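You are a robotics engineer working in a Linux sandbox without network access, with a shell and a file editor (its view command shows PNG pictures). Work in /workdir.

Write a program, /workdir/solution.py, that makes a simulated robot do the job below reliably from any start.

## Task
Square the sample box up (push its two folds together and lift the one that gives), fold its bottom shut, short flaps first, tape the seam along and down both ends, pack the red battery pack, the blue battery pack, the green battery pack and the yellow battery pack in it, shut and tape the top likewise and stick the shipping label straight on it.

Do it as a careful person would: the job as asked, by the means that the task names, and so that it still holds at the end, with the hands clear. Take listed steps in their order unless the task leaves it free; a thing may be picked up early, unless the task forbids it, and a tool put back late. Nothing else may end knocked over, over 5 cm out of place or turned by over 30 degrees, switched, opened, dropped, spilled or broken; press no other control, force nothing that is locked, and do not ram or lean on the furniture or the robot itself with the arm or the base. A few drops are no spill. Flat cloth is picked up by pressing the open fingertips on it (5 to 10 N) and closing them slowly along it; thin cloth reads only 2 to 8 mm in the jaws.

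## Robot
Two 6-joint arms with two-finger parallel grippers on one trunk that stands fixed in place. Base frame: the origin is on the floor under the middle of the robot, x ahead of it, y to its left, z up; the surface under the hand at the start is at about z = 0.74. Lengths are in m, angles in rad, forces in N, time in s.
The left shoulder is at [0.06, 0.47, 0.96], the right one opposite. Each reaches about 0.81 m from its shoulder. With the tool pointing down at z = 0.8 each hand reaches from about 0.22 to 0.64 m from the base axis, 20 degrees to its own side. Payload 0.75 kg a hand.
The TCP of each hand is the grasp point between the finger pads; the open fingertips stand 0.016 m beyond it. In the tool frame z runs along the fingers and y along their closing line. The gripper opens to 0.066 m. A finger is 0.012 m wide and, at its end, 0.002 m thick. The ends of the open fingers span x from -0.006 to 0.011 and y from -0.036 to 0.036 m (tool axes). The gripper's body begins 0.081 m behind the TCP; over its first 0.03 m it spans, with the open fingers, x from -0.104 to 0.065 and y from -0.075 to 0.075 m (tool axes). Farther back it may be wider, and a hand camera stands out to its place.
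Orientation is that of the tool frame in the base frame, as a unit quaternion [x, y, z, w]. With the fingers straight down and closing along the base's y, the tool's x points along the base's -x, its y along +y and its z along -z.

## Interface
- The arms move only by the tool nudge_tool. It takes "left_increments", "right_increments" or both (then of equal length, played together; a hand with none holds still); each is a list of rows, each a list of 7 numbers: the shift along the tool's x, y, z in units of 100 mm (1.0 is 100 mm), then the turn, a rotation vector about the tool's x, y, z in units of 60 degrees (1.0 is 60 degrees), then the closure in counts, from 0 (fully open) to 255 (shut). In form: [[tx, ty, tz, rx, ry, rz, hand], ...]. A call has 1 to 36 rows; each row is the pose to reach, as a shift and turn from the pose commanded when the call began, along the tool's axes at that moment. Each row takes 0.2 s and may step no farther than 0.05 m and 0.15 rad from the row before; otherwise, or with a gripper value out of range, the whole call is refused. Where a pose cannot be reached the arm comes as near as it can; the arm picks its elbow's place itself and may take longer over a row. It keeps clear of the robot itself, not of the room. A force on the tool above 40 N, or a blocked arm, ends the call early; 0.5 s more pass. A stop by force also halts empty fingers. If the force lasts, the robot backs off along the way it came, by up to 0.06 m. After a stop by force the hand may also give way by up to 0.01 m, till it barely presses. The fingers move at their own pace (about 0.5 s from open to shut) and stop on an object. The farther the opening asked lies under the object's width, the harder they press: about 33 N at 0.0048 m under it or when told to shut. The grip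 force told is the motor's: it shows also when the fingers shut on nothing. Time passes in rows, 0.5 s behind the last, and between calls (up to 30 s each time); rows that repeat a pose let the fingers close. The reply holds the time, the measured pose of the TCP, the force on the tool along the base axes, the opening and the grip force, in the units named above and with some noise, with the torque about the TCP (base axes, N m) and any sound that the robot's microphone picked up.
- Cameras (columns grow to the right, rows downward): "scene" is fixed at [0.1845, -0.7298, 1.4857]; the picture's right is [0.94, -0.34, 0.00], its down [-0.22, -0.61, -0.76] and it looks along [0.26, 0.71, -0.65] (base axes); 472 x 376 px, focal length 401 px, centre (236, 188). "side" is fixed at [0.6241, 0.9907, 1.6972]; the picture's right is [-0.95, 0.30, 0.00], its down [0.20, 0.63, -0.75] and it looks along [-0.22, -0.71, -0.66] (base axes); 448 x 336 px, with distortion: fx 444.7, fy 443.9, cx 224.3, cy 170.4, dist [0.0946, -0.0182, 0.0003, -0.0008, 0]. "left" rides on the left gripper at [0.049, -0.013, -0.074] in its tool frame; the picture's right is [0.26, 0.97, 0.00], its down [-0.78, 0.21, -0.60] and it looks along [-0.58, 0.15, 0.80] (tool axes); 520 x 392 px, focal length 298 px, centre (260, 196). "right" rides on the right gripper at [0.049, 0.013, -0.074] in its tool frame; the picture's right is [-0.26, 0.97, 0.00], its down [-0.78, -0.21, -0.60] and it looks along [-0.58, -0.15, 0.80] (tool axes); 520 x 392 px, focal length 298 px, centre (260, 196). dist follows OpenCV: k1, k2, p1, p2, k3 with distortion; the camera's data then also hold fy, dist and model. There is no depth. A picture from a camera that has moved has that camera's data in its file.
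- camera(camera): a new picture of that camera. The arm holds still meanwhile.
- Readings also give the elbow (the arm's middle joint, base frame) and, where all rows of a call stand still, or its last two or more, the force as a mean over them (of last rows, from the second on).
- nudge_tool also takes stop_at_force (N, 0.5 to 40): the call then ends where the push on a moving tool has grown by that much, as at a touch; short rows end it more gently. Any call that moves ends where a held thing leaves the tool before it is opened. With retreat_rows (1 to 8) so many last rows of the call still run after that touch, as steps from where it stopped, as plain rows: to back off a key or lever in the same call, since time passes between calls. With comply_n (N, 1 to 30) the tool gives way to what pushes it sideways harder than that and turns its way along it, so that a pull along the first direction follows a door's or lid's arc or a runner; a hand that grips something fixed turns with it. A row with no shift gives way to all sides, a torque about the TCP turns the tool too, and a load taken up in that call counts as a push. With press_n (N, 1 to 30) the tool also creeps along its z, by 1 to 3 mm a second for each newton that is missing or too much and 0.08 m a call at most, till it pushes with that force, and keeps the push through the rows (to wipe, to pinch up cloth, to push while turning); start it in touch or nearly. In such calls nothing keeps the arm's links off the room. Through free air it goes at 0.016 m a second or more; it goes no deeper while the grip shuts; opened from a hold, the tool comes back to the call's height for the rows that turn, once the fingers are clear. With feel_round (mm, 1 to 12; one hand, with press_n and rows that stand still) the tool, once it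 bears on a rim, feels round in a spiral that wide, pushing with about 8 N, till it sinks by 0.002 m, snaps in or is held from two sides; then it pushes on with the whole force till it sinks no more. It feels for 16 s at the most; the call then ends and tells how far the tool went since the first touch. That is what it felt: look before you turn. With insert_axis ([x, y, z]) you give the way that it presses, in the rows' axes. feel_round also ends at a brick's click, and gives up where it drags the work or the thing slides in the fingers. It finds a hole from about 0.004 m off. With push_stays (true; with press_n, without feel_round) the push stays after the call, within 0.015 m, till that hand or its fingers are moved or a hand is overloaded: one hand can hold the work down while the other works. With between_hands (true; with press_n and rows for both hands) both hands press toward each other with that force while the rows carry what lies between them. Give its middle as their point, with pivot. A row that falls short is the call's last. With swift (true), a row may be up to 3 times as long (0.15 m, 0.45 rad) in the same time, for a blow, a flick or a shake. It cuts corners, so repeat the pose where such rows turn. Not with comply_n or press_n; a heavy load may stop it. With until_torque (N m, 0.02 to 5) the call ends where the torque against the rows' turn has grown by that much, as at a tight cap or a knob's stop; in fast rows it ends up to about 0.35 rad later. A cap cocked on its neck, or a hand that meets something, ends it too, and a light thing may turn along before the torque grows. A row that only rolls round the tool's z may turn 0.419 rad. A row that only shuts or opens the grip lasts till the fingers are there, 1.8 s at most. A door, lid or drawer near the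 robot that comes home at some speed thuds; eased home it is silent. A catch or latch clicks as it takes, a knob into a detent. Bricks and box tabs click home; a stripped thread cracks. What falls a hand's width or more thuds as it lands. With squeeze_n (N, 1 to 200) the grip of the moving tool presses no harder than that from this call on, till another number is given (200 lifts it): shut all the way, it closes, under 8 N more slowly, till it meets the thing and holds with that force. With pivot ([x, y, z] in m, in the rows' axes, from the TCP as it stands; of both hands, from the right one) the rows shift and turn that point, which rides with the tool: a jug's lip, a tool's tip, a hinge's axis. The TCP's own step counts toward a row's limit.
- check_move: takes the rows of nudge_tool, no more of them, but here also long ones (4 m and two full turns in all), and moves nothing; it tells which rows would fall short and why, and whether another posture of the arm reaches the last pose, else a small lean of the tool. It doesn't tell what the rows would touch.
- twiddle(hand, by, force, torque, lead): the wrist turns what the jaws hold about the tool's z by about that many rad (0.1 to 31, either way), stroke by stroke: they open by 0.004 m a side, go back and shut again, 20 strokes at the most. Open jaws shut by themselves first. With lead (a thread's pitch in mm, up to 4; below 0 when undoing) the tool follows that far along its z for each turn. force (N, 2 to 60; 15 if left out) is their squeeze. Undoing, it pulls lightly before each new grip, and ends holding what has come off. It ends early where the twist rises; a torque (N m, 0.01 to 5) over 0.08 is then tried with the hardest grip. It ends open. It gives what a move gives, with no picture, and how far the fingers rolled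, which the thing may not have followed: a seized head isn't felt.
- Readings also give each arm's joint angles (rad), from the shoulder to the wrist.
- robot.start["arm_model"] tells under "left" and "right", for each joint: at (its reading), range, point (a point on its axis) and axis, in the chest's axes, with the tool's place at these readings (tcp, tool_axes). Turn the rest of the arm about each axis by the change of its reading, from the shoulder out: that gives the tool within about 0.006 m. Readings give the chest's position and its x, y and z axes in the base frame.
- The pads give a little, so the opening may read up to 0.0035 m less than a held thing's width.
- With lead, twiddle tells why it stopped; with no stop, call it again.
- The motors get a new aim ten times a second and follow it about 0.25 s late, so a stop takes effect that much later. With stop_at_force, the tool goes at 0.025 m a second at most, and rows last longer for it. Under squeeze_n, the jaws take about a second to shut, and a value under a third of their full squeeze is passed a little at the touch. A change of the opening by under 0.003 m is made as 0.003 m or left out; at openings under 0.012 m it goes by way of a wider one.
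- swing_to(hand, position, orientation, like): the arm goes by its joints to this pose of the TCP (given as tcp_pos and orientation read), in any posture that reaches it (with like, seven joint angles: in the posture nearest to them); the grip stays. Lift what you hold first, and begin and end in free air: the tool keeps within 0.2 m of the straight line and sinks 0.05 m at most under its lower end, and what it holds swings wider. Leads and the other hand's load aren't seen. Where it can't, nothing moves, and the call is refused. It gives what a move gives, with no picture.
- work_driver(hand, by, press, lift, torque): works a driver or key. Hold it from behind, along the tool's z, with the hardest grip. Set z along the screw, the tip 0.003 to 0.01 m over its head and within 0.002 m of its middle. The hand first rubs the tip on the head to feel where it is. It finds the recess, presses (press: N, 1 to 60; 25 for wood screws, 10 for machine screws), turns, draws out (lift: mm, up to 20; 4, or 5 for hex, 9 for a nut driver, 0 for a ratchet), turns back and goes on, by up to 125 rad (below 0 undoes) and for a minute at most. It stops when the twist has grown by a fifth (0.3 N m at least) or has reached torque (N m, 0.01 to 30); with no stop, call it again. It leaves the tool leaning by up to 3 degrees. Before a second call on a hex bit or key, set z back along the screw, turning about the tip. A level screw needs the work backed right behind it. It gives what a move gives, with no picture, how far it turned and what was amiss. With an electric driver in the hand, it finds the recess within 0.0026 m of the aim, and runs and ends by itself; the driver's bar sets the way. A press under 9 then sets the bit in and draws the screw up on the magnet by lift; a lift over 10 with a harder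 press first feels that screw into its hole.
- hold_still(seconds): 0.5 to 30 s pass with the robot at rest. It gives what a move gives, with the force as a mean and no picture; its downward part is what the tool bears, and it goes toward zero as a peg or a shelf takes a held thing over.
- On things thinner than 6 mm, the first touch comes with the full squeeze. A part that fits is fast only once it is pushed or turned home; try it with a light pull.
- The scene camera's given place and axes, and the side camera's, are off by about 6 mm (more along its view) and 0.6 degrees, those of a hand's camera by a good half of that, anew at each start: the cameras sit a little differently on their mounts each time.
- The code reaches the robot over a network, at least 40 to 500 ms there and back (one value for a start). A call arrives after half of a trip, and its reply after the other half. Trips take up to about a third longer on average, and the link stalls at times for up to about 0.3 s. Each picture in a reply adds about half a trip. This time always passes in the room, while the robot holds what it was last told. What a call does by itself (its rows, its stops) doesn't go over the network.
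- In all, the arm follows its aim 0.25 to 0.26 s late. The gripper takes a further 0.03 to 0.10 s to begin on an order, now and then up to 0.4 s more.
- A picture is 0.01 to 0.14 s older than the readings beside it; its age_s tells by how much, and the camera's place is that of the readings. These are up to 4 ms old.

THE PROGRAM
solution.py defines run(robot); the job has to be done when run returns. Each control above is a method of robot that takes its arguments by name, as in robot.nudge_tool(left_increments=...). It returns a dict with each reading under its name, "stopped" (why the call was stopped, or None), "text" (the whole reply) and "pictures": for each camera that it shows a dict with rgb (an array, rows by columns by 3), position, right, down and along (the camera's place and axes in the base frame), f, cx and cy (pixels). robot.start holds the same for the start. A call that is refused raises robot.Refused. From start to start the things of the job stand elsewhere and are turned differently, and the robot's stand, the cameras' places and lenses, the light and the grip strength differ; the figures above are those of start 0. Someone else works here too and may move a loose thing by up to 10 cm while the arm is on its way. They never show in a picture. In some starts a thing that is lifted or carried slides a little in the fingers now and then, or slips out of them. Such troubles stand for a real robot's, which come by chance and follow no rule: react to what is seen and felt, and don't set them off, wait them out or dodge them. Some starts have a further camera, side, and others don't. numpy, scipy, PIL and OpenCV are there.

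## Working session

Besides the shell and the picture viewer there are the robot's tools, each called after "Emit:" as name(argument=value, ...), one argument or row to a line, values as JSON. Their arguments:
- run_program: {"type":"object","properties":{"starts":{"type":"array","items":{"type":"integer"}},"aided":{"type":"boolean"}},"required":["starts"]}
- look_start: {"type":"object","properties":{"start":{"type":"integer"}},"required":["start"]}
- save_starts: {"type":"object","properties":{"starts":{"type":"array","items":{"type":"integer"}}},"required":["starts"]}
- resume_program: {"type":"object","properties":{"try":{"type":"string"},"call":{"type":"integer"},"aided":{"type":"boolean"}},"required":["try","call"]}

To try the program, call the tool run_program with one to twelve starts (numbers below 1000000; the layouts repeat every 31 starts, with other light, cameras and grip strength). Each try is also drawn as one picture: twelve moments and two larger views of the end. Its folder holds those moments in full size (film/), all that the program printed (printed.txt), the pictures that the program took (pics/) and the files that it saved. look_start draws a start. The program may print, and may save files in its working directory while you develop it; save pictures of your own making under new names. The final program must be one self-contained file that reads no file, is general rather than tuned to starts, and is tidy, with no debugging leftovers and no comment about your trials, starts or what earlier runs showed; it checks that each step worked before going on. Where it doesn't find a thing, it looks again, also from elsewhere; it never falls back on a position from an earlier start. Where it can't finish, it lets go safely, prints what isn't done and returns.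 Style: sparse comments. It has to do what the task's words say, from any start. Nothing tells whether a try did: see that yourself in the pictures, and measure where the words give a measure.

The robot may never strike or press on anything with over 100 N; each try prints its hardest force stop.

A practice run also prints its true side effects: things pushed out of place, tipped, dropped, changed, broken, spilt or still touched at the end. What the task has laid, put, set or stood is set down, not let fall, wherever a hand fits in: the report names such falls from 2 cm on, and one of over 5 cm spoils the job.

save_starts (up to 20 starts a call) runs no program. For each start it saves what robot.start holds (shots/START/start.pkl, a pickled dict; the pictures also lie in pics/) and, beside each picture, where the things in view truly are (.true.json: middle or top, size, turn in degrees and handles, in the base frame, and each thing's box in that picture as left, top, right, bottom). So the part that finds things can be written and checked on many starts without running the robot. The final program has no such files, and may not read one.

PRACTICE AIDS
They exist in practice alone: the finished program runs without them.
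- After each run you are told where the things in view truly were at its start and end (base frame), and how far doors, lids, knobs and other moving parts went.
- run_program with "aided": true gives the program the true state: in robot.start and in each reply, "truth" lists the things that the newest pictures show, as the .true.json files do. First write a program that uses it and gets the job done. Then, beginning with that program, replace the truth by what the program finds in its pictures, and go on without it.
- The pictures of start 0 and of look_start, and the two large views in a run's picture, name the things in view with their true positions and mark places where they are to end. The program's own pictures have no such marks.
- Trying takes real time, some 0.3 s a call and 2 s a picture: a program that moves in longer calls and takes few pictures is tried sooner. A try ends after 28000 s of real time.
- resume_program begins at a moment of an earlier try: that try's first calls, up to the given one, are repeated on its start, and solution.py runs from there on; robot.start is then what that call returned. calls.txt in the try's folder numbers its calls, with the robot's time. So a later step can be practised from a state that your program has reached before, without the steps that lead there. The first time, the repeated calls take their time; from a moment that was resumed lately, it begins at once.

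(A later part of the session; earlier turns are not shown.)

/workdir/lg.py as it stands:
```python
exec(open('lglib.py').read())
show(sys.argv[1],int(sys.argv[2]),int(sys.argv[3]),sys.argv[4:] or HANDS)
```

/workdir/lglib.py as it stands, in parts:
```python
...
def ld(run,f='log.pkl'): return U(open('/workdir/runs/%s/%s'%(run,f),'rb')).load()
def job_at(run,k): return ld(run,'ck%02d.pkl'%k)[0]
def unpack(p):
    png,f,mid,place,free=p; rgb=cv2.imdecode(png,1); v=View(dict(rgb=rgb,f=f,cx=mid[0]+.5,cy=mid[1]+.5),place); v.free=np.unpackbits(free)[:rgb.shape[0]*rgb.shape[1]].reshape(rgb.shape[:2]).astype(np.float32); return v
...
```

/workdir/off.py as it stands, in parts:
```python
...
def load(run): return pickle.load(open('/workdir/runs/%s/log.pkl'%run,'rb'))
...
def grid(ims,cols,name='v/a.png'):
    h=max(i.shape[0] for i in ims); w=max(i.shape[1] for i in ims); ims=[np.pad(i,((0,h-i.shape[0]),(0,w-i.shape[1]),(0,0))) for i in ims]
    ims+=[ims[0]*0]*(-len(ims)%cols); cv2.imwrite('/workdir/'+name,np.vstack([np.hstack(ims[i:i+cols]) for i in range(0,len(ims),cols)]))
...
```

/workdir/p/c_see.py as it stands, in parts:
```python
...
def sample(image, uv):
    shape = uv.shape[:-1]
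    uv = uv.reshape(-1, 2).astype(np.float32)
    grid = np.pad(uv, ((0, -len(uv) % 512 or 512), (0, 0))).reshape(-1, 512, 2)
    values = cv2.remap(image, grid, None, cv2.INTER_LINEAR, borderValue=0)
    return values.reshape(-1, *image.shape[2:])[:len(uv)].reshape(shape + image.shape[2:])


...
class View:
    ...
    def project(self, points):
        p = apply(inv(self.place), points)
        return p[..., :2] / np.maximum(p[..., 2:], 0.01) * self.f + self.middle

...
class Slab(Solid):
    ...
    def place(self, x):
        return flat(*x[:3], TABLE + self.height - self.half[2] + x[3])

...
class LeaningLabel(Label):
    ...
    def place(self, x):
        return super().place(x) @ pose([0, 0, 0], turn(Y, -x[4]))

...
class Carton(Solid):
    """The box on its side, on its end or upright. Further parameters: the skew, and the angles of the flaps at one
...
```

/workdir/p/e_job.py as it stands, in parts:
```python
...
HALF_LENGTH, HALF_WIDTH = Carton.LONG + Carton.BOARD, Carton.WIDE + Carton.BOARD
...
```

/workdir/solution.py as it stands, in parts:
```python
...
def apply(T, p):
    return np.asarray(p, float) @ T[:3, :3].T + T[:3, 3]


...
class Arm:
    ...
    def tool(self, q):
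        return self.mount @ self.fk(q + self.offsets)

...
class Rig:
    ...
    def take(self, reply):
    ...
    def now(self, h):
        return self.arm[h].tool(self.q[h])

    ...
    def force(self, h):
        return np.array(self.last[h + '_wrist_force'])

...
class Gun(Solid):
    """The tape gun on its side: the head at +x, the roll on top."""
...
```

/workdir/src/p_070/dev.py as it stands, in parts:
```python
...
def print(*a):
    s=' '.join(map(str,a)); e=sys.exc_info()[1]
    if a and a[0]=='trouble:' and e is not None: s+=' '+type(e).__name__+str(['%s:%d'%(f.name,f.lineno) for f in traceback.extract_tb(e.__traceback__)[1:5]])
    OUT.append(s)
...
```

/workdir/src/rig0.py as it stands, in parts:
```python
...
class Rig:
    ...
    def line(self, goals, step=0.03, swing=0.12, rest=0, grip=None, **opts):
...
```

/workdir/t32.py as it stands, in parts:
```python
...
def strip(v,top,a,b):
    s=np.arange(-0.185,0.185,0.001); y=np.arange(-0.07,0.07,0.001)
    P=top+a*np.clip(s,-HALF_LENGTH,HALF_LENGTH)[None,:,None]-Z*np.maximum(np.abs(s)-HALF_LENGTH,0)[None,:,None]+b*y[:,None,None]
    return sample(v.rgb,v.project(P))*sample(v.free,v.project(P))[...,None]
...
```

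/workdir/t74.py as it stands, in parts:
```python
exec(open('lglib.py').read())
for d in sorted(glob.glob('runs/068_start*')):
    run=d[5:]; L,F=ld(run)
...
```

View /workdir/v/a.png

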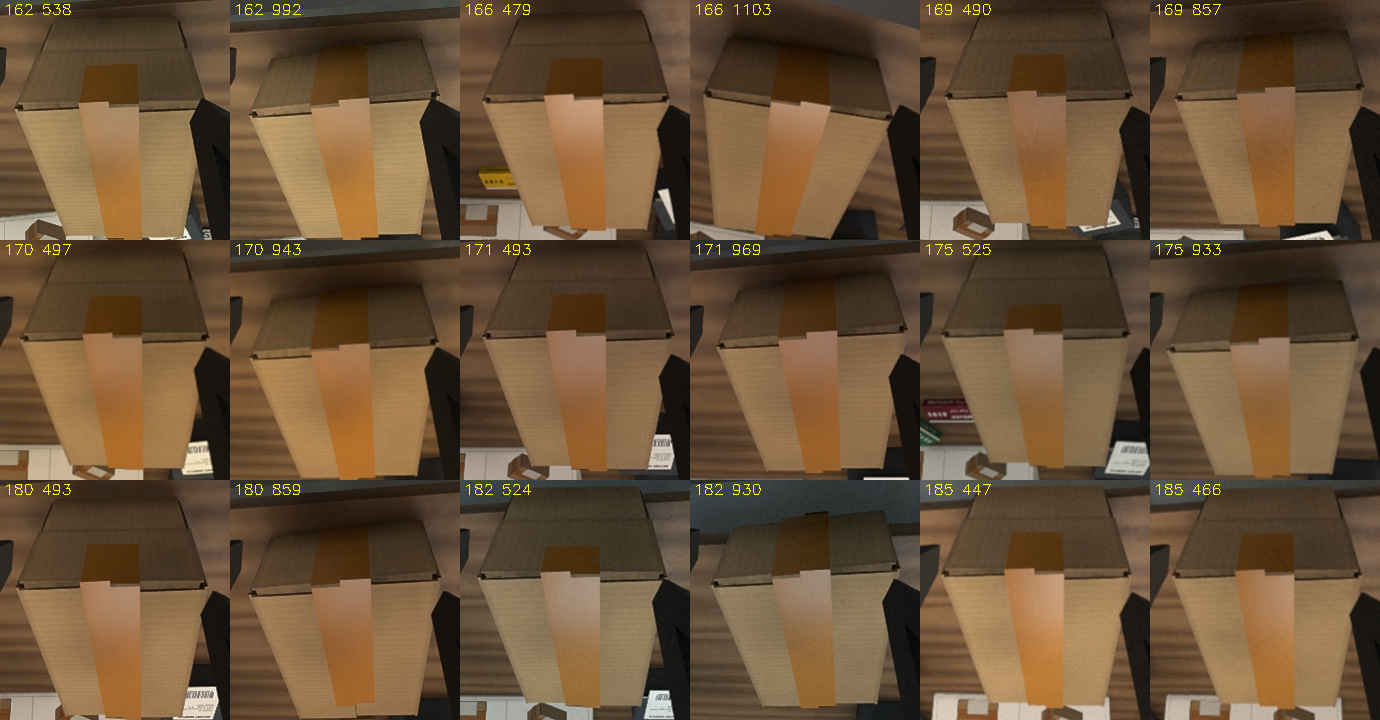

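```bash
cd /workdir; sed -n 40,59p runs/068_start185/out.txt | cut -c1-190; sed -n 94,125p runs/068_start185/out.txt | cut -c1-190;  python3 lg.py 068_start185 812 838 right | cut -c1-130; python3 - <<'E'
import glob,pickle
for f in sorted(glob.glob('shots/*/start.pkl'))[:1]: print(pickle.load(open(f,'rb')).keys())
E
```

```text
== 9 tape the bottom [306] t=629
  [310] gun k=0 looks=1 share 0.90 at 550.8 -406.3 8.3 -0.3 | err 1.2 -0.4 0.8 -0.3
  [320] near gun True share 0.81 moved -1.1 0.2 -0.1 0.0
  [331] in hand: roller [-0.8  0.9 -9.8] turn [0.  3.  0.5] true: centre [-0. -0. -1.] handle [-0.  2. -1.] share 0.62 [-1. -0.] True
  [335] near box True share 0.68 moved 0.3 1.2 -0.1 -0.2
  [344] in hand: roller [-0.  0.  0.] turn [0. 0. 0.] true: centre [-0.  0. -2.] handle [-0.  1.  0.] share 0.69 [-0.  0.] True
   [376] ['tape:2135', 'lay_strip:2208'] heard: snap
  [382] in hand: roller [-0.  0.  0.] turn [0. 0. 0.] true: centre [ 3.  2. -3.] handle [ 3.  4. -1.] share 0.70 [ 3. -1.] True
  [397] box k=0 looks=1 share 0.51 at 367.5 -38.0 -0.6 0.4 2.3 90.0 90.0 90.0 90.0 | err 0.5 -0.3 -0.1 -0.4 -0.1 -0.3 -0.3 -0.5 -0.3
trouble: the tape does not hold the seam and both ends Trouble['tape:2138']
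  [415] box k=0 looks=1 share 0.53 at 367.7 -38.0 -0.5 0.4 2.3 90.0 90.0 90.0 90.0 | err 0.7 -0.2 -0.0 -0.4 -0.1 -0.3 -0.3 -0.5 -0.3
  [425] gun k=0 looks=1 share 0.92 at 559.4 -403.8 11.7 -0.5 | err 0.8 0.9 0.2 -0.5
  [435] near gun True share 0.71 moved -0.8 -0.5 0.0 0.0
  [446] in hand: roller [ 0.4  0.7 -9. ] turn [0.  2.9 0.4] true: centre [-1. -0. -2.] handle [ 0.  2. -1.] share 0.68 [-0.  0.] True
  [450] near box True share 0.61 moved -2.8 1.1 -0.1 -0.0
  [459] in hand: roller [0. 0. 0.] turn [0. 0. 0.] true: centre [-0.  0. -2.] handle [-0.  1. -0.] share 0.60 [-0.  0.] True
   [491] ['tape:2135', 'lay_strip:2208'] heard: snap
  [497] in hand: roller [0. 0. 0.] turn [0. 0. 0.] true: centre [ 4.  1. -2.] handle [ 4.  3. -1.] share 0.59 [ 3. -1.] True
  [512] box k=0 looks=1 share 0.51 at 368.1 -37.8 -0.6 0.4 2.3 90.0 90.0 90.0 90.0 | err 0.8 -0.3 -0.1 -0.4 0.3 -0.3 -0.3 -0.4 -0.2
== 10 put the tape gun back [519] t=1059
== 20 tape the top [767] t=1561
  [771] gun k=0 looks=1 share 0.92 at 567.0 -401.8 10.3 -0.3 | err 1.4 -0.1 0.8 -0.3
  [780] near gun True share 0.72 moved -1.2 -0.1 -0.1 0.0
  [791] in hand: roller [ -1.2   0.8 -10.7] turn [0.1 3.2 0.4] true: centre [-1.  0. -2.] handle [ 0.  1. -1.] share 0.64 [-2. -0.] True
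  [795] near box True share 0.65 moved -1.0 -0.2 0.5 -0.4
  [804] in hand: roller [0. 0. 0.] turn [0. 0. 0.] true: centre [ 5.  0. -2.] handle [ 5.  1. -0.] share 0.62 [5. 1.] True
   [838] ['tape:2135', 'lay_strip:2210'] heard: snap
  [842] in hand: roller [0. 0. 0.] turn [0. 0. 0.] true: centre [10. -4. 17.] handle [11.  4. -1.] share 0.36 [-1. -2.] True
  [857] box k=0 looks=1 share 0.53 at 372.1 -7.3 5.3 -1.1 -2.9 90.0 90.0 90.0 90.0 | err 0.5 0.1 -0.3 -1.0 -0.8 -0.3 -0.2 -0.0 -0.0
trouble: the tape does not hold the seam and both ends Trouble['tape:2138']
  [872] box k=0 looks=1 share 0.52 at 371.9 -7.0 5.3 -1.2 -2.9 90.0 90.0 90.0 90.0 | err 0.4 0.5 -0.3 -1.1 -0.8 -0.3 -0.2 -0.0 -0.0
  [879] gun k=0 looks=1 share 0.92 at 579.0 -400.0 10.4 -0.5 | err 1.5 0.6 0.9 -0.5
  [885] near gun True share 0.78 moved -1.3 0.1 -0.0 0.1
  [896] in hand: roller [-0.8  0.8 -9.4] turn [0.  3.  0.4] true: centre [-0.  1. -2.] handle [ 0.  2. -1.] share 0.61 [-1.  0.] True
  [900] near box True share 0.56 moved -1.0 0.6 -0.2 0.2
  [909] in hand: roller [-0.  0.  0.] turn [0. 0. 0.] true: centre [-0. -0. -2.] handle [-1.  1. -0.] share 0.69 [-0.  0.] True
   [923] ['tape:2135', 'lay_strip:2191'] heard: snap, rip
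   [942] ['tape:2135', 'lay_strip:2208'] heard: snap
  [948] in hand: roller [-0.  0.  0.] turn [0. 0. 0.] true: centre [ 5.  2. -3.] handle [ 5.  4. -1.] share 0.55 [ 3. -0.] True
  [963] box k=1 looks=1 share 0.49 at 371.6 -7.9 5.7 -1.1 -2.9 90.0 90.0 90.0 90.0 | err -0.4 0.0 0.4 -1.0 -0.3 -0.3 -0.2 -0.0 -0.0
== 21 put the tape gun back [970] t=1987
  [973] gun k=0 looks=1 share 0.88 at 587.1 -398.4 10.0 -0.2 | err 0.6 1.2 0.5 -0.2
  [988] gun k=0 looks=1 share 0.95 at 550.2 -405.8 8.6 -0.2 | err 1.6 0.1 0.1 -0.2
== 22 stick the label on [989] t=2019
  [992] label k=0 looks=1 share 1.00 at 679.8 263.4 1.0 1.5 | err -0.8 0.1 -0.5 1.3
  [1003] near label True share 0.92 moved -4.0 0.8 0.2 -0.3
   [1007] ['stick_label:2268', 'lay_label:2299'] stopped in row 1 (left hand): the force on the tool passed its limit at 46 N (the readings are from after the stop); the commanded pose is no
trouble: stopped in row 1 (left hand): the force on the tool passed its limit at 46 N (the readings are from after the stop); the commanded pose is now the measured one Trouble['stick_label:
  [1020] box k=0 looks=1 share 0.51 at 372.6 -7.7 5.4 -1.1 -2.9 90.0 90.0 90.0 90.0 | err 0.5 0.3 0.1 -1.0 -0.2 -0.3 -0.2 -0.0 -0.0
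  [1023] label k=0 looks=1 share 1.00 at 680.0 263.7 1.0 1.5 | err -0.7 0.3 -0.5 1.3
  [1031] near label True share 0.94 moved -4.0 0.3 0.2 -0.3
  [1068] label k=0 looks=1 share 1.00 at 392.0 15.2 4.9 1.5 | err 0.2 0.5 -0.6 -0.2
812 tape:2135,lay_strip:2189 | r at [482 20 1038] miss [-2 -5 17] rot [1 -3 0] push [0 0 0] F [-3 -3 -6] w 21.8  right wall 88
813 tape:2135,lay_strip:2189 | r at [482 25 1027] miss [-2 -1 5] rot [0 0 0] push [0 0 0] F [-4 -3 -6] w 21.8  right wall 88
814 tape:2135,lay_strip:2190 | r at [478 21 1018] miss [11 -2 -5] rot [0 0 -1] push [0 0 0] F [7 4 -3] w 21.8  right wall 88
815 tape:2135,lay_strip:2190 | r at [464 25 1026] miss [-2 1 3] rot [0 0 1] push [0 0 0] F [4 3 -1] w 21.8  right wall 88
816 tape:2135,lay_strip:2190 | r at [462 27 1026] miss [-4 3 3] rot [1 0 1] push [0 0 0] F [3 3 -1] w 21.8  right wall 88
817 tape:2135,lay_strip:2191 | r at [461 26 1025] miss [-6 3 5] rot [1 0 0] push [0 0 -6] F [2 1 4] w 21.8  right wall 88
818 tape:2135,lay_strip:2194 | r at [443 22 1025] miss [-1 1 5] rot [0 0 0] push [-1 0 -6] F [4 3 5] w 21.8  right wall 88
819 tape:2135,lay_strip:2194 | r at [413 19 1025] miss [0 0 6] rot [0 1 0] push [-1 0 -6] F [3 2 5] w 21.8  right wall 88
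825 tape:2135,lay_strip:2203 | r at [363 14 1024] miss [0 0 5] rot [0 0 0] push [-1 0 -6] F [4 2 5] w 21.8  
826 tape:2135,lay_strip:2203 | r at [302 10 1018] miss [-1 1 4] rot [0 0 0] push [-1 0 -6] F [3 1 5] w 22.1  
827 tape:2135,lay_strip:2203 | r at [246 4 1007] miss [0 0 2] rot [0 0 -1] push [-1 0 -6] F [2 2 3] w 22.1  
828 tape:2135,lay_strip:2203 | r at [189 -1 990] miss [-1 1 -1] rot [0 1 0] push [-1 0 -6] F [1 1 0] w 22.4  
829 tape:2135,lay_strip:2203 | r at [141 -5 968] miss [-1 1 -4] rot [0 0 0] push [-1 0 -6] F [0 0 1] w 22.4  
830 tape:2135,lay_strip:2204 | r at [119 -2 964] miss [-3 6 12] rot [0 -4 2] push [0 0 0] F [-3 0 4] w 22.1  
831 tape:2135,lay_strip:2204 | r at [116 -4 958] miss [-6 4 6] rot [1 -2 2] push [0 0 0] F [-5 0 7] w 23.0  
832 tape:2135,lay_strip:2204 | r at [115 -5 956] miss [-7 2 4] rot [0 -1 1] push [0 0 0] F [-5 0 10] w 23.7  
833 tape:2135,lay_strip:2205 | r at [154 -15 949] miss [29 -8 -3] rot [-2 -1 -4] push [6 1 0] F [-1 0 1] w 24.0  
834 tape:2135,lay_strip:2207 | r at [157 -8 936] miss [32 -1 1] rot [0 -2 -1] push [6 1 -1] F [0 2 4] w 25.6  
835 tape:2135,lay_strip:2207 | r at [160 -7 920] miss [34 0 5] rot [0 -3 -1] push [6 1 -1] F [-1 1 5] w 27.2  
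836 tape:2135,lay_strip:2208 | r at [132 -3 1043] miss [18 6 -2] rot [2 1 0] push [0 0 0] F [1 2 -6] w 22.1  
838 tape:2135,lay_strip:2210 | r at [340 -221 1075] miss [-203 203 218] rot [-93 -121 89] push [0 0 0] F [-2 -1 -5] w 21.8  right 
dict_keys(['stopped', 'text', 'time', 'left_tcp_pos', 'left_orientation', 'left_wrist_force', 'left_wrist_torque', 'left_width', 'left_grasp_force', 'left_joint angles', 'left_elbow', 'right_tcp_pos', 'right_orientation', 'right_wrist_force', 'right_wrist_torque', 'right_width', 'right_grasp_force', 'right_joint angles', 'right_elbow', 'chest position', 'chest axes', 'pictures', 'arm_model'])
```

```bash
cd /workdir; cat > t75.py <<'E'
exec(open('lglib.py').read())
ims=[]
for d in sorted(glob.glob('runs/068_start*')):
    run=d[5:]; L,F=ld(run)
    for f in F:
        if f['name']!='taped': continue
        v=unpack(f['views'][0][0]); x=f['at']['box']; bottom=f['n']<700
        B=Carton('upright',0 if bottom else 90).place(x); top=B[:3,3]+Z*(Carton.RIM+Carton.BOARD/2); a,b=B[:3,0],B[:3,1]
        e=a*np.sign((v.place[:3,3]-top)@a); c=top+e*HALF_LENGTH
        s,y=np.meshgrid(np.arange(-0.04,0.07,0.0005),np.arange(-0.035,0.035,0.0005),indexing='ij')
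        P=c+b*y[...,None]-Z*np.maximum(s,0)[...,None]+e*np.minimum(s,0)[...,None]
        im=sample(v.rgb[...,::-1].copy(),v.project(P)).copy(); im=(255*(im/255.)**0.6).astype(np.uint8)
        for k in range(0,70,10): cv2.line(im,(0,80+2*k),(8,80+2*k),(0,255,255),1)
        cv2.putText(im,'%s %s %s'%(run[-3:],'B' if bottom else 'T','near' if e[0]<0 else 'far'),(3,12),0,0.42,(255,0,0),1); ims.append(im)
grid(ims,12)
E
python3 t75.py
```

```text
(no output)
```

View /workdir/v/a.png

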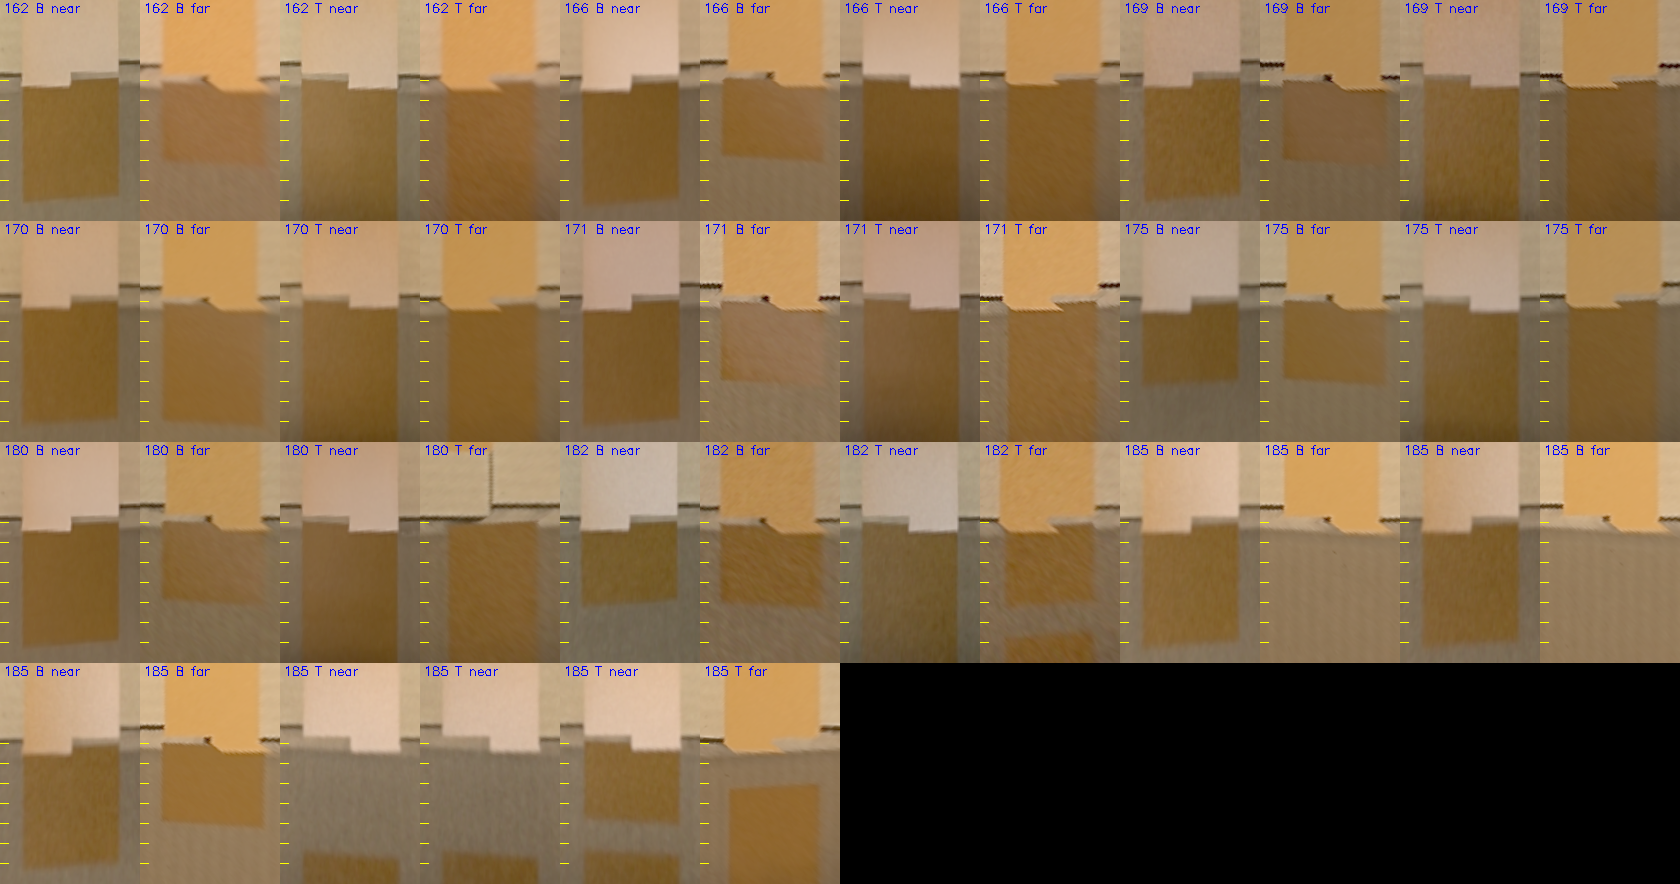

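```bash
cd /workdir; cat > t76.py <<'E'
exec(open('lglib.py').read())
src=open('runs/068_start185/solution.py').read().split('\n')
for i in range(2182,2196): print(i+1,src[i].strip()[:100])
for d in sorted(glob.glob('runs/068_start*')):
    run=d[5:]; L,F=ld(run)
    try: rig=job_at(run,9).rig
    except Exception: continue
    rows={}
    for e in L:
        w=e['where'][1] if len(e['where'])>1 else ''
        if e['call']=='nudge_tool' and w.startswith('lay_strip:') and 2185<=int(w[10:])<=2191:
            rig.take(e['reply']); H=[f for f in F if f['name']=='held' and f['n']<e['n']][-1]['H2']; pt=apply(H,Gun.ROLLER)
            m=(apply(rig.now('right'),pt)-apply(rig.arm['right'].tool(e['goal']['right']),pt))*1000
            s='%3.0f,%3.0f F%2.0f w%.1f'%(m[0],m[2],rig.force('right')[0],rig.width['right']*1000); k=int(w[10:])
            if k==2185: rows={k:s}
            elif k in (2186,2188): rows[k,e['n']]=s
            elif k==2189: rows.setdefault(k,s)
            elif k==2191: print(run[-3:],e['n'],' | '.join(rows.values()),'g%.0f'%e['reply']['right_grasp_force'])
E
python3 t76.py
```

```text
2183 if not self.measure_gun(0.007):
2184 raise Trouble('the tape gun has slid in the fingers')
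2185 run((W + 0.008, -0.01, 78), (W + 0.007, -0.036, 82), step=0.008)
2186 run((W, -0.036, 82), (W, -0.036, 82, -force), rest=2, pressing=a)
2187 for z, pitch in ((-0.022, 81), (-0.008, 78)):
2188 run((W, z, pitch, -force, -1), step=0.003, pressing=a)
2189 run((W, -0.006, 78), (W, radius + 0.002, 75))
2190 run((W - 0.017, radius + 0.003, 75))
2191 run((W - 0.017, radius, 75), (W - 0.017, radius, 75, 0, force), rest=1, pressing=Z)
2192 self.berth = None
2193 for d in (0.085, 0.055):
2194 run((d, radius, 75, -1, force), step=0.005, pressing=Z)
2195 rig.follow({'left': [astride(0.005), shift(astride(0.04), -a * 0.02)]}, step=0.01)
2196 k, q, _ = rig.choose('left', [[beside(k, 0.09, 0.04), beside(k, 0.056, 0)] for k in (1, -1)], skip=[
162 447   2, -3 F 3 w21.8 |  -6, -1 F10 w22.1 | -11, -2 F 6 w22.5 | -12, -0 F 9 w22.6 |  -0,  4 F 4 w21.8 g33
162 889   3,  0 F 2 w21.8 |  -4, -2 F12 w22.1 |  -8, -1 F12 w22.4 |  -9, -0 F10 w22.5 |   0, -1 F 5 w21.8 g33
166 388  -1, -6 F 1 w21.8 |  -7, -4 F 9 w22.1 | -10, -3 F 6 w22.4 | -16, 12 F 7 w22.4 |  11, 18 F 5 w21.8 g33
166 992  -2,  0 F-5 w21.8 |  -5, -2 F 7 w22.1 | -10, -3 F11 w22.4 | -17, 11 F 7 w22.4 |  13, 13 F 5 w21.8 g33
169 397   1,-11 F 5 w21.7 |  -7, -1 F 9 w22.0 | -12, -0 F 5 w22.6 | -18, 16 F 7 w22.6 |  15, 24 F 4 w21.7 g33
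169 753  -1, -2 F-1 w21.7 |  -8, -0 F10 w22.0 | -12, -0 F11 w22.3 | -12,  4 F 9 w22.3 |   6,  7 F 4 w21.7 g33
170 404   1,  0 F 1 w21.7 | -10, -3 F 8 w22.2 | -12,  3 F 5 w22.5 | -17, 16 F 7 w22.5 |  14, 17 F 6 w21.7 g33
170 839  -0,  0 F-6 w21.7 | -10, -2 F 6 w22.2 | -13, -3 F 9 w22.5 | -13,  3 F 8 w22.5 |   3,  7 F 5 w21.7 g33
171 405  -0, -1 F-4 w21.8 |  -2, -3 F10 w22.0 |  -8, -4 F 6 w22.4 |  -9,  0 F11 w22.5 |   0,  3 F 6 w21.8 g33
171 863   0,  0 F-4 w21.8 |  -3, -1 F10 w22.1 |  -6, -4 F 9 w22.3 |  -8,  1 F10 w22.4 |   0,  1 F 5 w21.8 g33
175 428  -1,-11 F 5 w21.9 | -14, -2 F 6 w22.7 | -14,  8 F 5 w23.0 | -20, 20 F 5 w21.9 |  18, 23 F 5 w21.9 g24
175 825  -1, -1 F-5 w21.9 | -14, -3 F 9 w22.7 | -14,  6 F 5 w22.7 | -20, 20 F 6 w21.9 |  22, 25 F 6 w21.9 g24
180 399  -0,  0 F-5 w21.8 |  -6, -3 F 8 w22.2 |  -9,  1 F 6 w22.6 | -10, -0 F10 w22.6 |   2,  5 F 5 w21.8 g33
180 755  -0,  0 F-3 w21.8 |  -6, -2 F 9 w22.2 |  -9,  0 F10 w22.6 | -11,  0 F10 w22.6 |  -2, -1 F 4 w21.8 g33
182 432  -3, -8 F 4 w21.9 | -15, -2 F 7 w22.7 | -14, 10 F 4 w23.0 | -24, 20 F 5 w21.8 |  20, 26 F 4 w21.9 g26
182 827  -2,  0 F-4 w21.9 | -12, -2 F10 w22.6 | -15, -2 F 6 w22.7 | -22, 17 F 5 w22.2 |  18, 26 F 4 w21.9 g26
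185 358  -1,  0 F-2 w21.8 | -16, -4 F 8 w23.0 | -16,  6 F 4 w23.0 | -18, 22 F 4 w21.8 |  18, 19 F 5 w21.8 g20
185 472  -1, -1 F-4 w21.8 | -15, -5 F 9 w23.0 | -16,  6 F 4 w23.0 | -18, 21 F 5 w22.1 |  18, 19 F 6 w21.8 g21
185 817  -0,  1 F-3 w21.8 | -17, -3 F 6 w23.0 | -18,  9 F 8 w23.0 | -14, 13 F 6 w22.4 |  22, 15 F 5 w21.8 g20
185 923  -1,  0 F-5 w21.8 | -14, -4 F 8 w23.0 | -15,  4 F 9 w23.0 | -17, 17 F 6 w22.1 |  23, 16 F 6 w21.8 g20
```

```bash
cd /workdir; grep -n "def " p/e_job.py | cut -c1-120; wc -l p/*.py
```

```text
27:def swept(points, stations):
35:    def __init__(self, rig):
38:    def note(self, name, model, x):
42:    def place(self, name):
45:    def scan(self):
58:    def survey(self):
78:    def level(self, heights, views):
89:    def find(self, name, *guesses, hands=HANDS):
109:    def watch(self, model, x, hands, attempt):
125:    def unmoved(self, name, h):
132:    def room(self, points, skip=(), blocks=()):
137:    def bareness(self, points):
141:    def crowding(self, name, points):
146:    def __init__(self, robot):
153:    def attempt(self, action, *args):
166:    def recover(self):
178:    def lift(self, h):
187:    def nearer(self, point):
190:    def find_pack(self, name):
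203:    def lay_down(self, name, model, T, half, height, rolls, opening, slants=(0, 20, -20, 40, -40)):
208:        def motion(x, roll=0):
211:        def cost(x):
224:    def grips(self, name, pitches):
232:    def upright_reach(self, points, h):
235:    def table_spots(self, name, h, aside=True):
252:    def free_spots(self, name, h):
262:    def covered(self, name):
266:    def at(self, name):
269:    def label_room(self, points):
272:    def in_the_way(self, name):
277:    def easiest(self, options, skip=()):
290:    def approach(self, name, option, q):
305:    def carry(self, name, option, q):
315:        def gripped():
318:        def set_down(*way):
326:        def let_go():
347:    def carries(self, name, goals):
360:    def set_aside(self, name):
373:        def effort(spot):
382:    def tidy(self, needed):
396:    def far_off(self, name):
400:    def pack(self, name):
427:    def in_box(self, name):
438:    def drag(self, name, stations, spot=None):
465:    def slide(self, name, holds, stations, opening):
474:    def move(self, name, holds, ways, opening):
499:    def find_box(self):
504:    def flaps(self):
507:    def expect(self, long=None, short=None):
514:    def rim(self):
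519:    def bring_box(self):
520:        def room_to_bend(x):
537:            def room(way):
545:    def choices(self, paths):
548:    def both(self, paths, grips):
560:    def confirm_box(self, hands):
570:    def square(self):
582:    def bend_box(self):
588:        def stop(d, z):
591:        def fold(angle):
594:        def prod(angle, out=0.0, z=0.0):
598:        def pushed(angle, force):
601:        def roof(angle, lift=0.0):
617:        def squeeze(*stations):
623:        def gives(start, force):
643:    def tipping(self, model, goal, hold, way):
666:    def tip_box(self, model, station, hold, way, *beyond):
683:        def squeezed(M):
700:    def stand_up(self):
710:    def turn_over(self):
724:    def station(self):
731:    def open_box(self):
734:    def slide_box(self, station):
757:    def fold_short_flaps(self):
764:    def bend_short_flaps(self):
771:        def press(h, angle, way=None):
781:        def outside_flap(h, z, way=None):
801:    def on_long_flap(self, h, angle, outer, slant):
809:    def fold_long_flaps(self):
812:        def press(h, angle, force=None):
816:        def off(h, y, z):
831:    def spread_long_flaps(self):
834:        def press(h, angle):
838:        def inside(h, z):
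853:    def find_gun(self):
871:    def right_gun(self):
883:    def gun_off(self, x):
887:    def gun_way(x, H):
893:    def handy(self, x, limit):
905:    def slide_gun(self, goal):
924:    def take_gun(self):
952:    def hold_gun(self, H):
957:    def measure_gun(self, least):
965:    def return_gun(self):
983:    def stow_gun(self):
991:    def sealed(self):
995:    def shut_box(self):
999:    def tape(self):
1010:    def lay_strip(self):
1016:        def roll(d, z, pitch, along=0.0, down=0.0):
1020:        def run(*stations, step=0.004, rest=0, pressing=None):
1027:        def astride(z):
1030:        def beside(k, y, z):
1081:    def taped(self, h, end, way):
1088:        def depth(line, *offsets):
1093:        def covered(along, near, far):
1102:    def label_paths(self):
1112:            def held(d, z, pitch):
1132:    def stick_label(self):
1143:    def find_label(self):
1153:    def take_label(self):
1179:    def lay_label(self):
1192:    def over_label(self, L, hands):
1194:        def dab(h, k, slant, d, y, z):
1205:    def press_label(self, h, dab, d, y, stay=False):
1210:    def rub_label(self, h, dab):
1216:    def steps(self):
1217:        def closing(end):
   251 p/a_kin.py
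   264 p/b_rig.py
   494 p/c_see.py
   128 p/d_cal.py
    35 p/dense.py
   178 p/dev.py
  1229 p/e_job.py
    32 p/x1.py
    19 p/x2.py
    15 p/z_run.py
  2645 total
```

```bash
cd /workdir; sed -n 860,1130p p/e_job.py
```

```text
            if self.gun_off(x[:3])[0] < 0.05:
                if not tilted:
                    break
                if count:
                    self.right_gun()
        else:
            raise Trouble('the tape gun does not lie flat')
        if not self.gun_handled:
            self.gun_home = (before if self.gun_home is None else self.gun_home) + self.at('gun') - before
        self.gun_handled = False

    def right_gun(self):
        """Off what it leans on, from its edge on to its plate, or from its hub on to its edge."""
        G, (_, _, yaw, _, roll, _) = self.bench.place('gun'), self.bench.at['gun']
        if np.cos(roll) > 0.7:
            self.slide_gun(self.gun_home)
        elif np.cos(roll) > -0.7:
            x, y, z = apply(G, Gun.ROLL)
            self.lay_down('gun', Gun(), flat(x, y, yaw + np.pi * (roll < 0)), 0.026, z - TABLE + 0.026, (55, 38), OPEN)
        else:
            x, y, z = apply(G, Gun.HANDLE[0][:3, 3] + 0.012 * X)
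            self.lay_down('gun', Gun(), flat(x, y, yaw + np.pi), 0.08, z - TABLE - 0.017, (85, 72), 50, (0, 15, -20, -40))

    def gun_off(self, x):
        return gap(flat(*x), flat(*self.at('gun')))

    @staticmethod
    def gun_way(x, H):
        """Tool poses that lift the gun from x and roll it upright, low over the table."""
        G, aside = flat(*x), Y * np.clip(-0.42 - x[1], 0, 0.15)
        return [shift(G @ about(HeldGun.PINCH, turn(X, share * np.pi / 2)), Z * z + aside * share) @ inv(H)
                for z, share in ((0, 0), (0.02, 0), (0.035, 0.15), (0.05, 0.3), (0.08, 0.65), (0.11, 1))]

    def handy(self, x, limit):
        """The nearest place, turned from x by up to the limit, from which the wrist can roll the gun upright."""
        arm = self.rig.arm['right']
        for angle in rad(np.arange(0, limit + 1, 3)):
            turned = plan(flat(*x) @ about(HeldGun.PINCH, turn(Z, angle)))
            way = self.gun_way(turned, HeldGun.GRIPPED)
            for q in arm.postures(way[0]):
                Q = arm.track(q, way)
                if Q is not None and q[3] > 0 and q[4] > 0.2 and arm.margin(Q) > 0.15:
                    return turned, q
        return None, None

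    def slide_gun(self, goal):
        """By its handle, the way that keeps clearest of other things. If that is too far off, it is dragged nearer."""
        if goal is None:
            raise Trouble('the tape gun is out of reach')
        bench, G, here = self.bench, self.bench.place('gun'), self.at('gun')
        change = np.r_[(goal - here)[:2], wrap(goal[2] - here[2])]
        ways = [[here + change * share, here + change] for share in product((0.5, 0.1, 0.9), repeat=3)]
        holds = [(G @ tip(HeldGun.PINCH + [along, 0, 0.005], lean(X, tilt), k * Y), abs(tilt) / 20 - 20 * along)
                 for along, tilt, k in product((-0.015, -0.05), (0, 12, 25, 40, -12), (1, -1)) if tilt >= 0 or along < -0.03]
        if np.abs(change).max() > 0.15:
            ways.sort(key=lambda way: bench.crowding('gun', swept(dots((0.15, 0.05), 0.03), [here, *way])))
        self.gun_handled = True
        x = self.slide('gun', holds, ways[0], 50)
        if x is not None:
            bench.note('gun', Gun(), np.r_[x, 0])
        else:
            nearer = here + 0.12 * unit([0.4 - here[0], -0.38 - here[1], 0])
            self.drag('gun', [nearer], apply(G, Gun.ROLL + 0.026 * Z))

    def take_gun(self):
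        rig, h = self.rig, 'right'
        for _ in range(6):
            self.find_gun()
            x, q = self.handy(self.at('gun'), 9)
            if q is None or self.gun_off(self.gun_home)[0] > 0.05:
                self.slide_gun(self.handy(self.gun_home, 60)[0])
                continue
            way = self.gun_way(x, HeldGun.GRIPPED)
            over, near = (shift(way[0], Z * z - 0.03 * way[0][:3, 2]) for z in (0.085, 0.04))
            if self.approach('gun', (h, [over, near]), rig.arm[h].nearest(rig.arm[h].postures(over), q)):
                break
        else:
            raise Trouble('the tape gun is not where it was seen')
        rig.jaws(h, 50)
        rig.follow({h: way[0]}, step=0.008)
        rig.settle(h)
        self.gun_handled, self.gun_rest = True, q
        self.bench.note('gun', Gun(), np.r_[x, 0])
        rig.jaws(h, SHUT)
        if not 0.016 < rig.width[h] < 0.028:
            rig.jaws(h, 50)
            raise Trouble('the tape gun is not in the fingers')
        self.hold_gun(HeldGun.GRIPPED)
        rig.blocks['gun'] = []
        rig.follow({h: way[1:]}, step=0.01)
        self.gun_rest = rig.goal[h]

    def hold_gun(self, H):
        arm, self.gun = self.rig.arm['right'], H
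        arm.carry(np.c_[apply(H, Gun.BALLS[:, :3]), Gun.BALLS[:, 3]], 4.0, apply(H, [0.02, 0, 0.025]))
        arm.point = apply(H, Gun.ROLLER)

    def measure_gun(self, least):
        """Takes note if it has slid in the fingers by more than the least. Tells whether it is still well held."""
        view, model = self.rig.shoot('right')[0], HeldGun(self.gun)
        view.place = self.rig.arm['right'].eye
        x = model.measure(view)
        self.hold_gun(model.place(x * (np.linalg.norm(x[:3]) > least)))
        return self.rig.width['right'] > 0.016 and np.linalg.norm(apply(self.gun - model.GRIPPED, model.PINCH)) < 0.012

    def return_gun(self):
        rig, h = self.rig, 'right'
        arm, over = rig.arm[h], self.gun_way(self.at('gun'), self.gun)[-1]
        if rig.width[h] > 0.012 and gap(rig.aim(h), over)[0] > 0.2:
            rig.go(h, arm.nearest(arm.postures(over), self.gun_rest), step=0.025)
        if rig.width[h] > 0.012:
            with suppress(Trouble):  # it may touch down early
                self.measure_gun(0.007)
                way = self.gun_way(self.at('gun'), self.gun)
                rig.follow({h: way[-2:0:-1]}, step=0.01)
                rig.settle(h)
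                rig.follow({h: way[0]}, step=0.004, rest=1)
        self.bench.note('gun', Gun(), np.r_[apply(rig.now(h), self.gun[:3, 3])[:2], self.at('gun')[2], 0])
        self.gun, arm.point = None, TIP
        arm.carry()
        rig.jaws(h, 50)
        rig.follow({h: shift(rig.aim(h), 0.085 * Z - 0.03 * rig.aim(h)[:3, 2])})

    def stow_gun(self):
        for _ in range(4):
            self.find_gun()
            if (self.gun_off(self.gun_home) < [0.03, rad(20)]).all():
                return
            self.slide_gun(self.gun_home)
        raise Trouble('the tape gun is not back in its place')

    def sealed(self):
        _, a, b = self.rim()
        return self.taped('left', -a, lean(a, 38)) and self.taped('right', a, lean(b - 0.6 * a, 58))

    def shut_box(self):
        model = StiffCarton('upright', np.degrees(self.bench.model['box'].other_end))
        return model, np.r_[self.bench.at['box'][:5], [np.pi / 2] * 4]

    def tape(self):
        """The box has no berth any more once a strip lies on it."""
        if self.berth is not None and (gap(flat(*self.at('box')), flat(*self.berth)) > [0.022, 0.09]).any():
            self.slide_box(self.berth)
        if self.berth is not None or not self.sealed():
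            self.lay_strip()
            self.find_box()
            if not self.sealed():
                raise Trouble('the tape does not hold the seam and both ends')
        self.bench.note('box', *self.shut_box())

    def lay_strip(self):
        """Up the far end, along the seam while the left hand holds the flaps, and down the near end."""
        rig, h, radius, force = self.rig, 'right', 0.012, 6
        top, a, b = self.rim()
        top, W = top + Z * Carton.BOARD / 2, HALF_LENGTH + radius

        def roll(d, z, pitch, along=0.0, down=0.0):
            R = turn(b, rad(pitch)) @ np.column_stack([a, Z, -b])
            return pose(top + a * d + Z * z - R @ Gun.ROLLER, R) @ inv(self.gun), a * along - Z * down

        def run(*stations, step=0.004, rest=0, pressing=None):
            rig.follow({h: [roll(*station) for station in stations]}, step=step, swing=0.06, rest=rest)
            if pressing is None:
                rig.settle(h, tries=2, near=0.0015)
            else:
                rig.steer(h, pressing)

        def astride(z):
            return tip(top - a * 0.015 + Z * z, lean(a, 40), b, [-0.003, 0, 0.016])

        def beside(k, y, z):
            return tip(top + b * y + Z * z, lean(-b, 40), k * a)

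        rig.park('left')
        self.take_gun()
        start = shift(roll(0.13, 0.06, 60)[0], -b * 0.15)
        postures = [q for q in rig.arm[h].postures(start) if q[4] > 0]
        if not postures:
            raise Trouble('the seam is out of reach')
        rig.go(h, postures[0], step=0.025)
        if not self.measure_gun(0):
            raise Trouble('the tape gun has slid in the fingers')
        for checked in (False, True):
            rig.enter('left', [[astride(0.07), astride(0)]], OPEN, skip=['box'])
            if checked or self.confirm_box(['left']):
                break
        rig.settle('left', near=0.002)
        self.expected = [self.shut_box()]
        rig.follow({'left': [astride(0.045), (astride(0.015), -6 * Z)]}, step=0.008)
        rig.steer('left', Z)
        rig.follow({'left': [(astride(0), -10 * Z), (astride(0), -15 * Z)]}, step=0.006)
        run((0.14, 0.055, 68), (W + 0.01, 0.025, 74), step=0.02)
        if not self.measure_gun(0.007):
            raise Trouble('the tape gun has slid in the fingers')
        run((W + 0.008, -0.01, 78), (W + 0.007, -0.036, 82), step=0.008)
        run((W, -0.036, 82), (W, -0.036, 82, -force), rest=2, pressing=a)
        for z, pitch in ((-0.022, 81), (-0.008, 78)):
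            run((W, z, pitch, -force, -1), step=0.003, pressing=a)
        run((W, -0.006, 78), (W, radius + 0.002, 75))
        run((W - 0.017, radius + 0.003, 75))
        run((W - 0.017, radius, 75), (W - 0.017, radius, 75, 0, force), rest=1, pressing=Z)
        self.berth = None
        for d in (0.085, 0.055):
            run((d, radius, 75, -1, force), step=0.005, pressing=Z)
        rig.follow({'left': [astride(0.005), shift(astride(0.04), -a * 0.02)]}, step=0.01)
        k, q, _ = rig.choose('left', [[beside(k, 0.09, 0.04), beside(k, 0.056, 0)] for k in (1, -1)], skip=['box', h])
        k = (1, -1)[k]
        rig.sweep('left', q, grip=OPEN)
        rig.follow({'left': beside(k, 0.056, 0.02)})
        rig.settle('left', tries=1, near=0.002)
        rig.follow({'left': [beside(k, 0.056, 0.002), (beside(k, 0.056, 0.002), -12 * Z)]}, step=0.006)
        for d, pitch in ((0.02, 70), (-0.02, 63), (-0.055, 55), (-0.085, 45), (-0.108, 35)):
            run((d, radius, pitch, -1, force), step=0.006, pressing=Z)
        run((-0.11, radius, 35), (-W - 0.003, radius, 35), (-W - 0.003, -0.008, 35))
        run((-W, -0.008, 35), (-W, -0.008, 35, force), rest=1, pressing=a)
        for z in (-0.026, -0.045):
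            run((-W, z, 35, force, 1), pressing=a)
        rig.follow({h: [roll(-W, -0.045, 35), roll(-W - 0.008, -0.041, 35), roll(-W - 0.012, 0.085, 35)]}, step=0.01)
        rig.follow({'left': [beside(k, 0.056, 0.01), beside(k, 0.17, 0.1)]})
        self.return_gun()

    def taped(self, h, end, way):
        """Whether the strip, deeper in colour than the card, lies down this end and, clear of glare, on the seam beyond."""
        top, _, b = self.rim()
        corner = top + end * HALF_LENGTH + Z * Carton.BOARD / 2
        view = self.rig.look(h, corner, way, 0.24)
        tone = np.log(cv2.GaussianBlur(view.rgb, (0, 0), 1) + np.float32(6))

        def depth(line, *offsets):
            points = np.vstack([line + b * y for y in offsets])
            values = sample(tone[..., 0] - tone[..., 2], view.project(points))[view.shows(points)]
            return np.median(values) if len(values) > 4 else np.nan

        def covered(along, near, far):
            line = corner - np.outer(np.linspace(near, far, 9), along)
            card = depth(line, -0.06, -0.045, 0.045, 0.06)
            return [not depth(line, y, y * 1.6) < card + 0.15 for y in (-0.007, 0.007)]

        return all(covered(end, 0.1, 0.16) + covered(end, 0.16, 0.21)) and any(covered(Z, 0.014, 0.028))

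    # ------------------------------------------------------------ label

    def label_paths(self):
        """Ways to take the label, more steeply if the box is near, and to lay it on the box."""
        L, options = self.bench.place('label'), []
        middle = flat(*self.at('box'), self.rim()[0][2] + Carton.BOARD / 2) @ pose(0.02 * X)
        pitches, spins = ((65, 55, 45, 35), [0]) if L[2, 0] < 0.3 else ((50, 40, 30, 20), [1, -1])
        for h, k, pitch, yaw, spin in product(HANDS, (1, -1), pitches, (0, 12, 24), spins):
            way = turn(Z, rad(SIDE[h] * yaw * (1 if spin else -1))) @ X
            top = middle @ pose(np.clip(0.015 * SIDE[h] - middle[1, 3], -0.03, 0.03) * Y)
            depth = 0.013 if spin else np.interp(pitch, [35, 58], [0.009, 0.017])

            def held(d, z, pitch):
                return tip([depth + d - 0.057, 0, z], lean(way, pitch), k * Z)

            if not spin:
                A = L @ held(0, 0, pitch)
                draw = [up(shift(A, -(0.036 + depth) * A[:3, 2]), 0.04), shift(A, -(0.016 + depth) * A[:3, 2]), A]
                draw += [L @ held(-d, z + t * (65 - pitch) / 1000, pitch + t * (63 - pitch))
                         for d, z, t in ((0.015, 0.01, 0.15), (0.04, 0.03, 0.5), (0.08, 0.05, 0.85), (0.12, 0.11, 1))]
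            else:  # by its upper end, and turned round
                A = L @ FLIP @ held(0, 0, pitch)
                draw = [shift(A, -0.06 * A[:3, 2] - 0.015 * X), shift(A, -0.03 * A[:3, 2]), A]
                draw += [shift(A, z * Z - d * X) @ pose([0, 0, 0], turn(Z, spin * np.pi * t))
                         for d, z, t in ((0.005, 0.03, 0), (0.05, 0.09, 0), (0.1, 0.115, 0.5), (0.14, 0.115, 1))]
            lay = [top @ held(d, z, 63) for d, z in ((0.017, 0.1), (0.017, 0.063), (0.009, 0.043), (0.003, 0.02), (0, 0.007))]
            away = [top @ held(-depth - d, *rest) for d, *rest in ((0.002, 0.008, 60), (0.009, 0.018, 54), (0.015, 0.06, 50))]
            room = min((outside(block, apply(T, Arm.BODY[:, :3])) - Arm.BODY[:, 3]).min()
                       for T in draw for block in self.rig.blocks['box'])
            options.append((h, draw + lay + away, (65 - pitch) / 15 + yaw / 12 + 200 * max(0, 0.018 - room), top))
        return options
```

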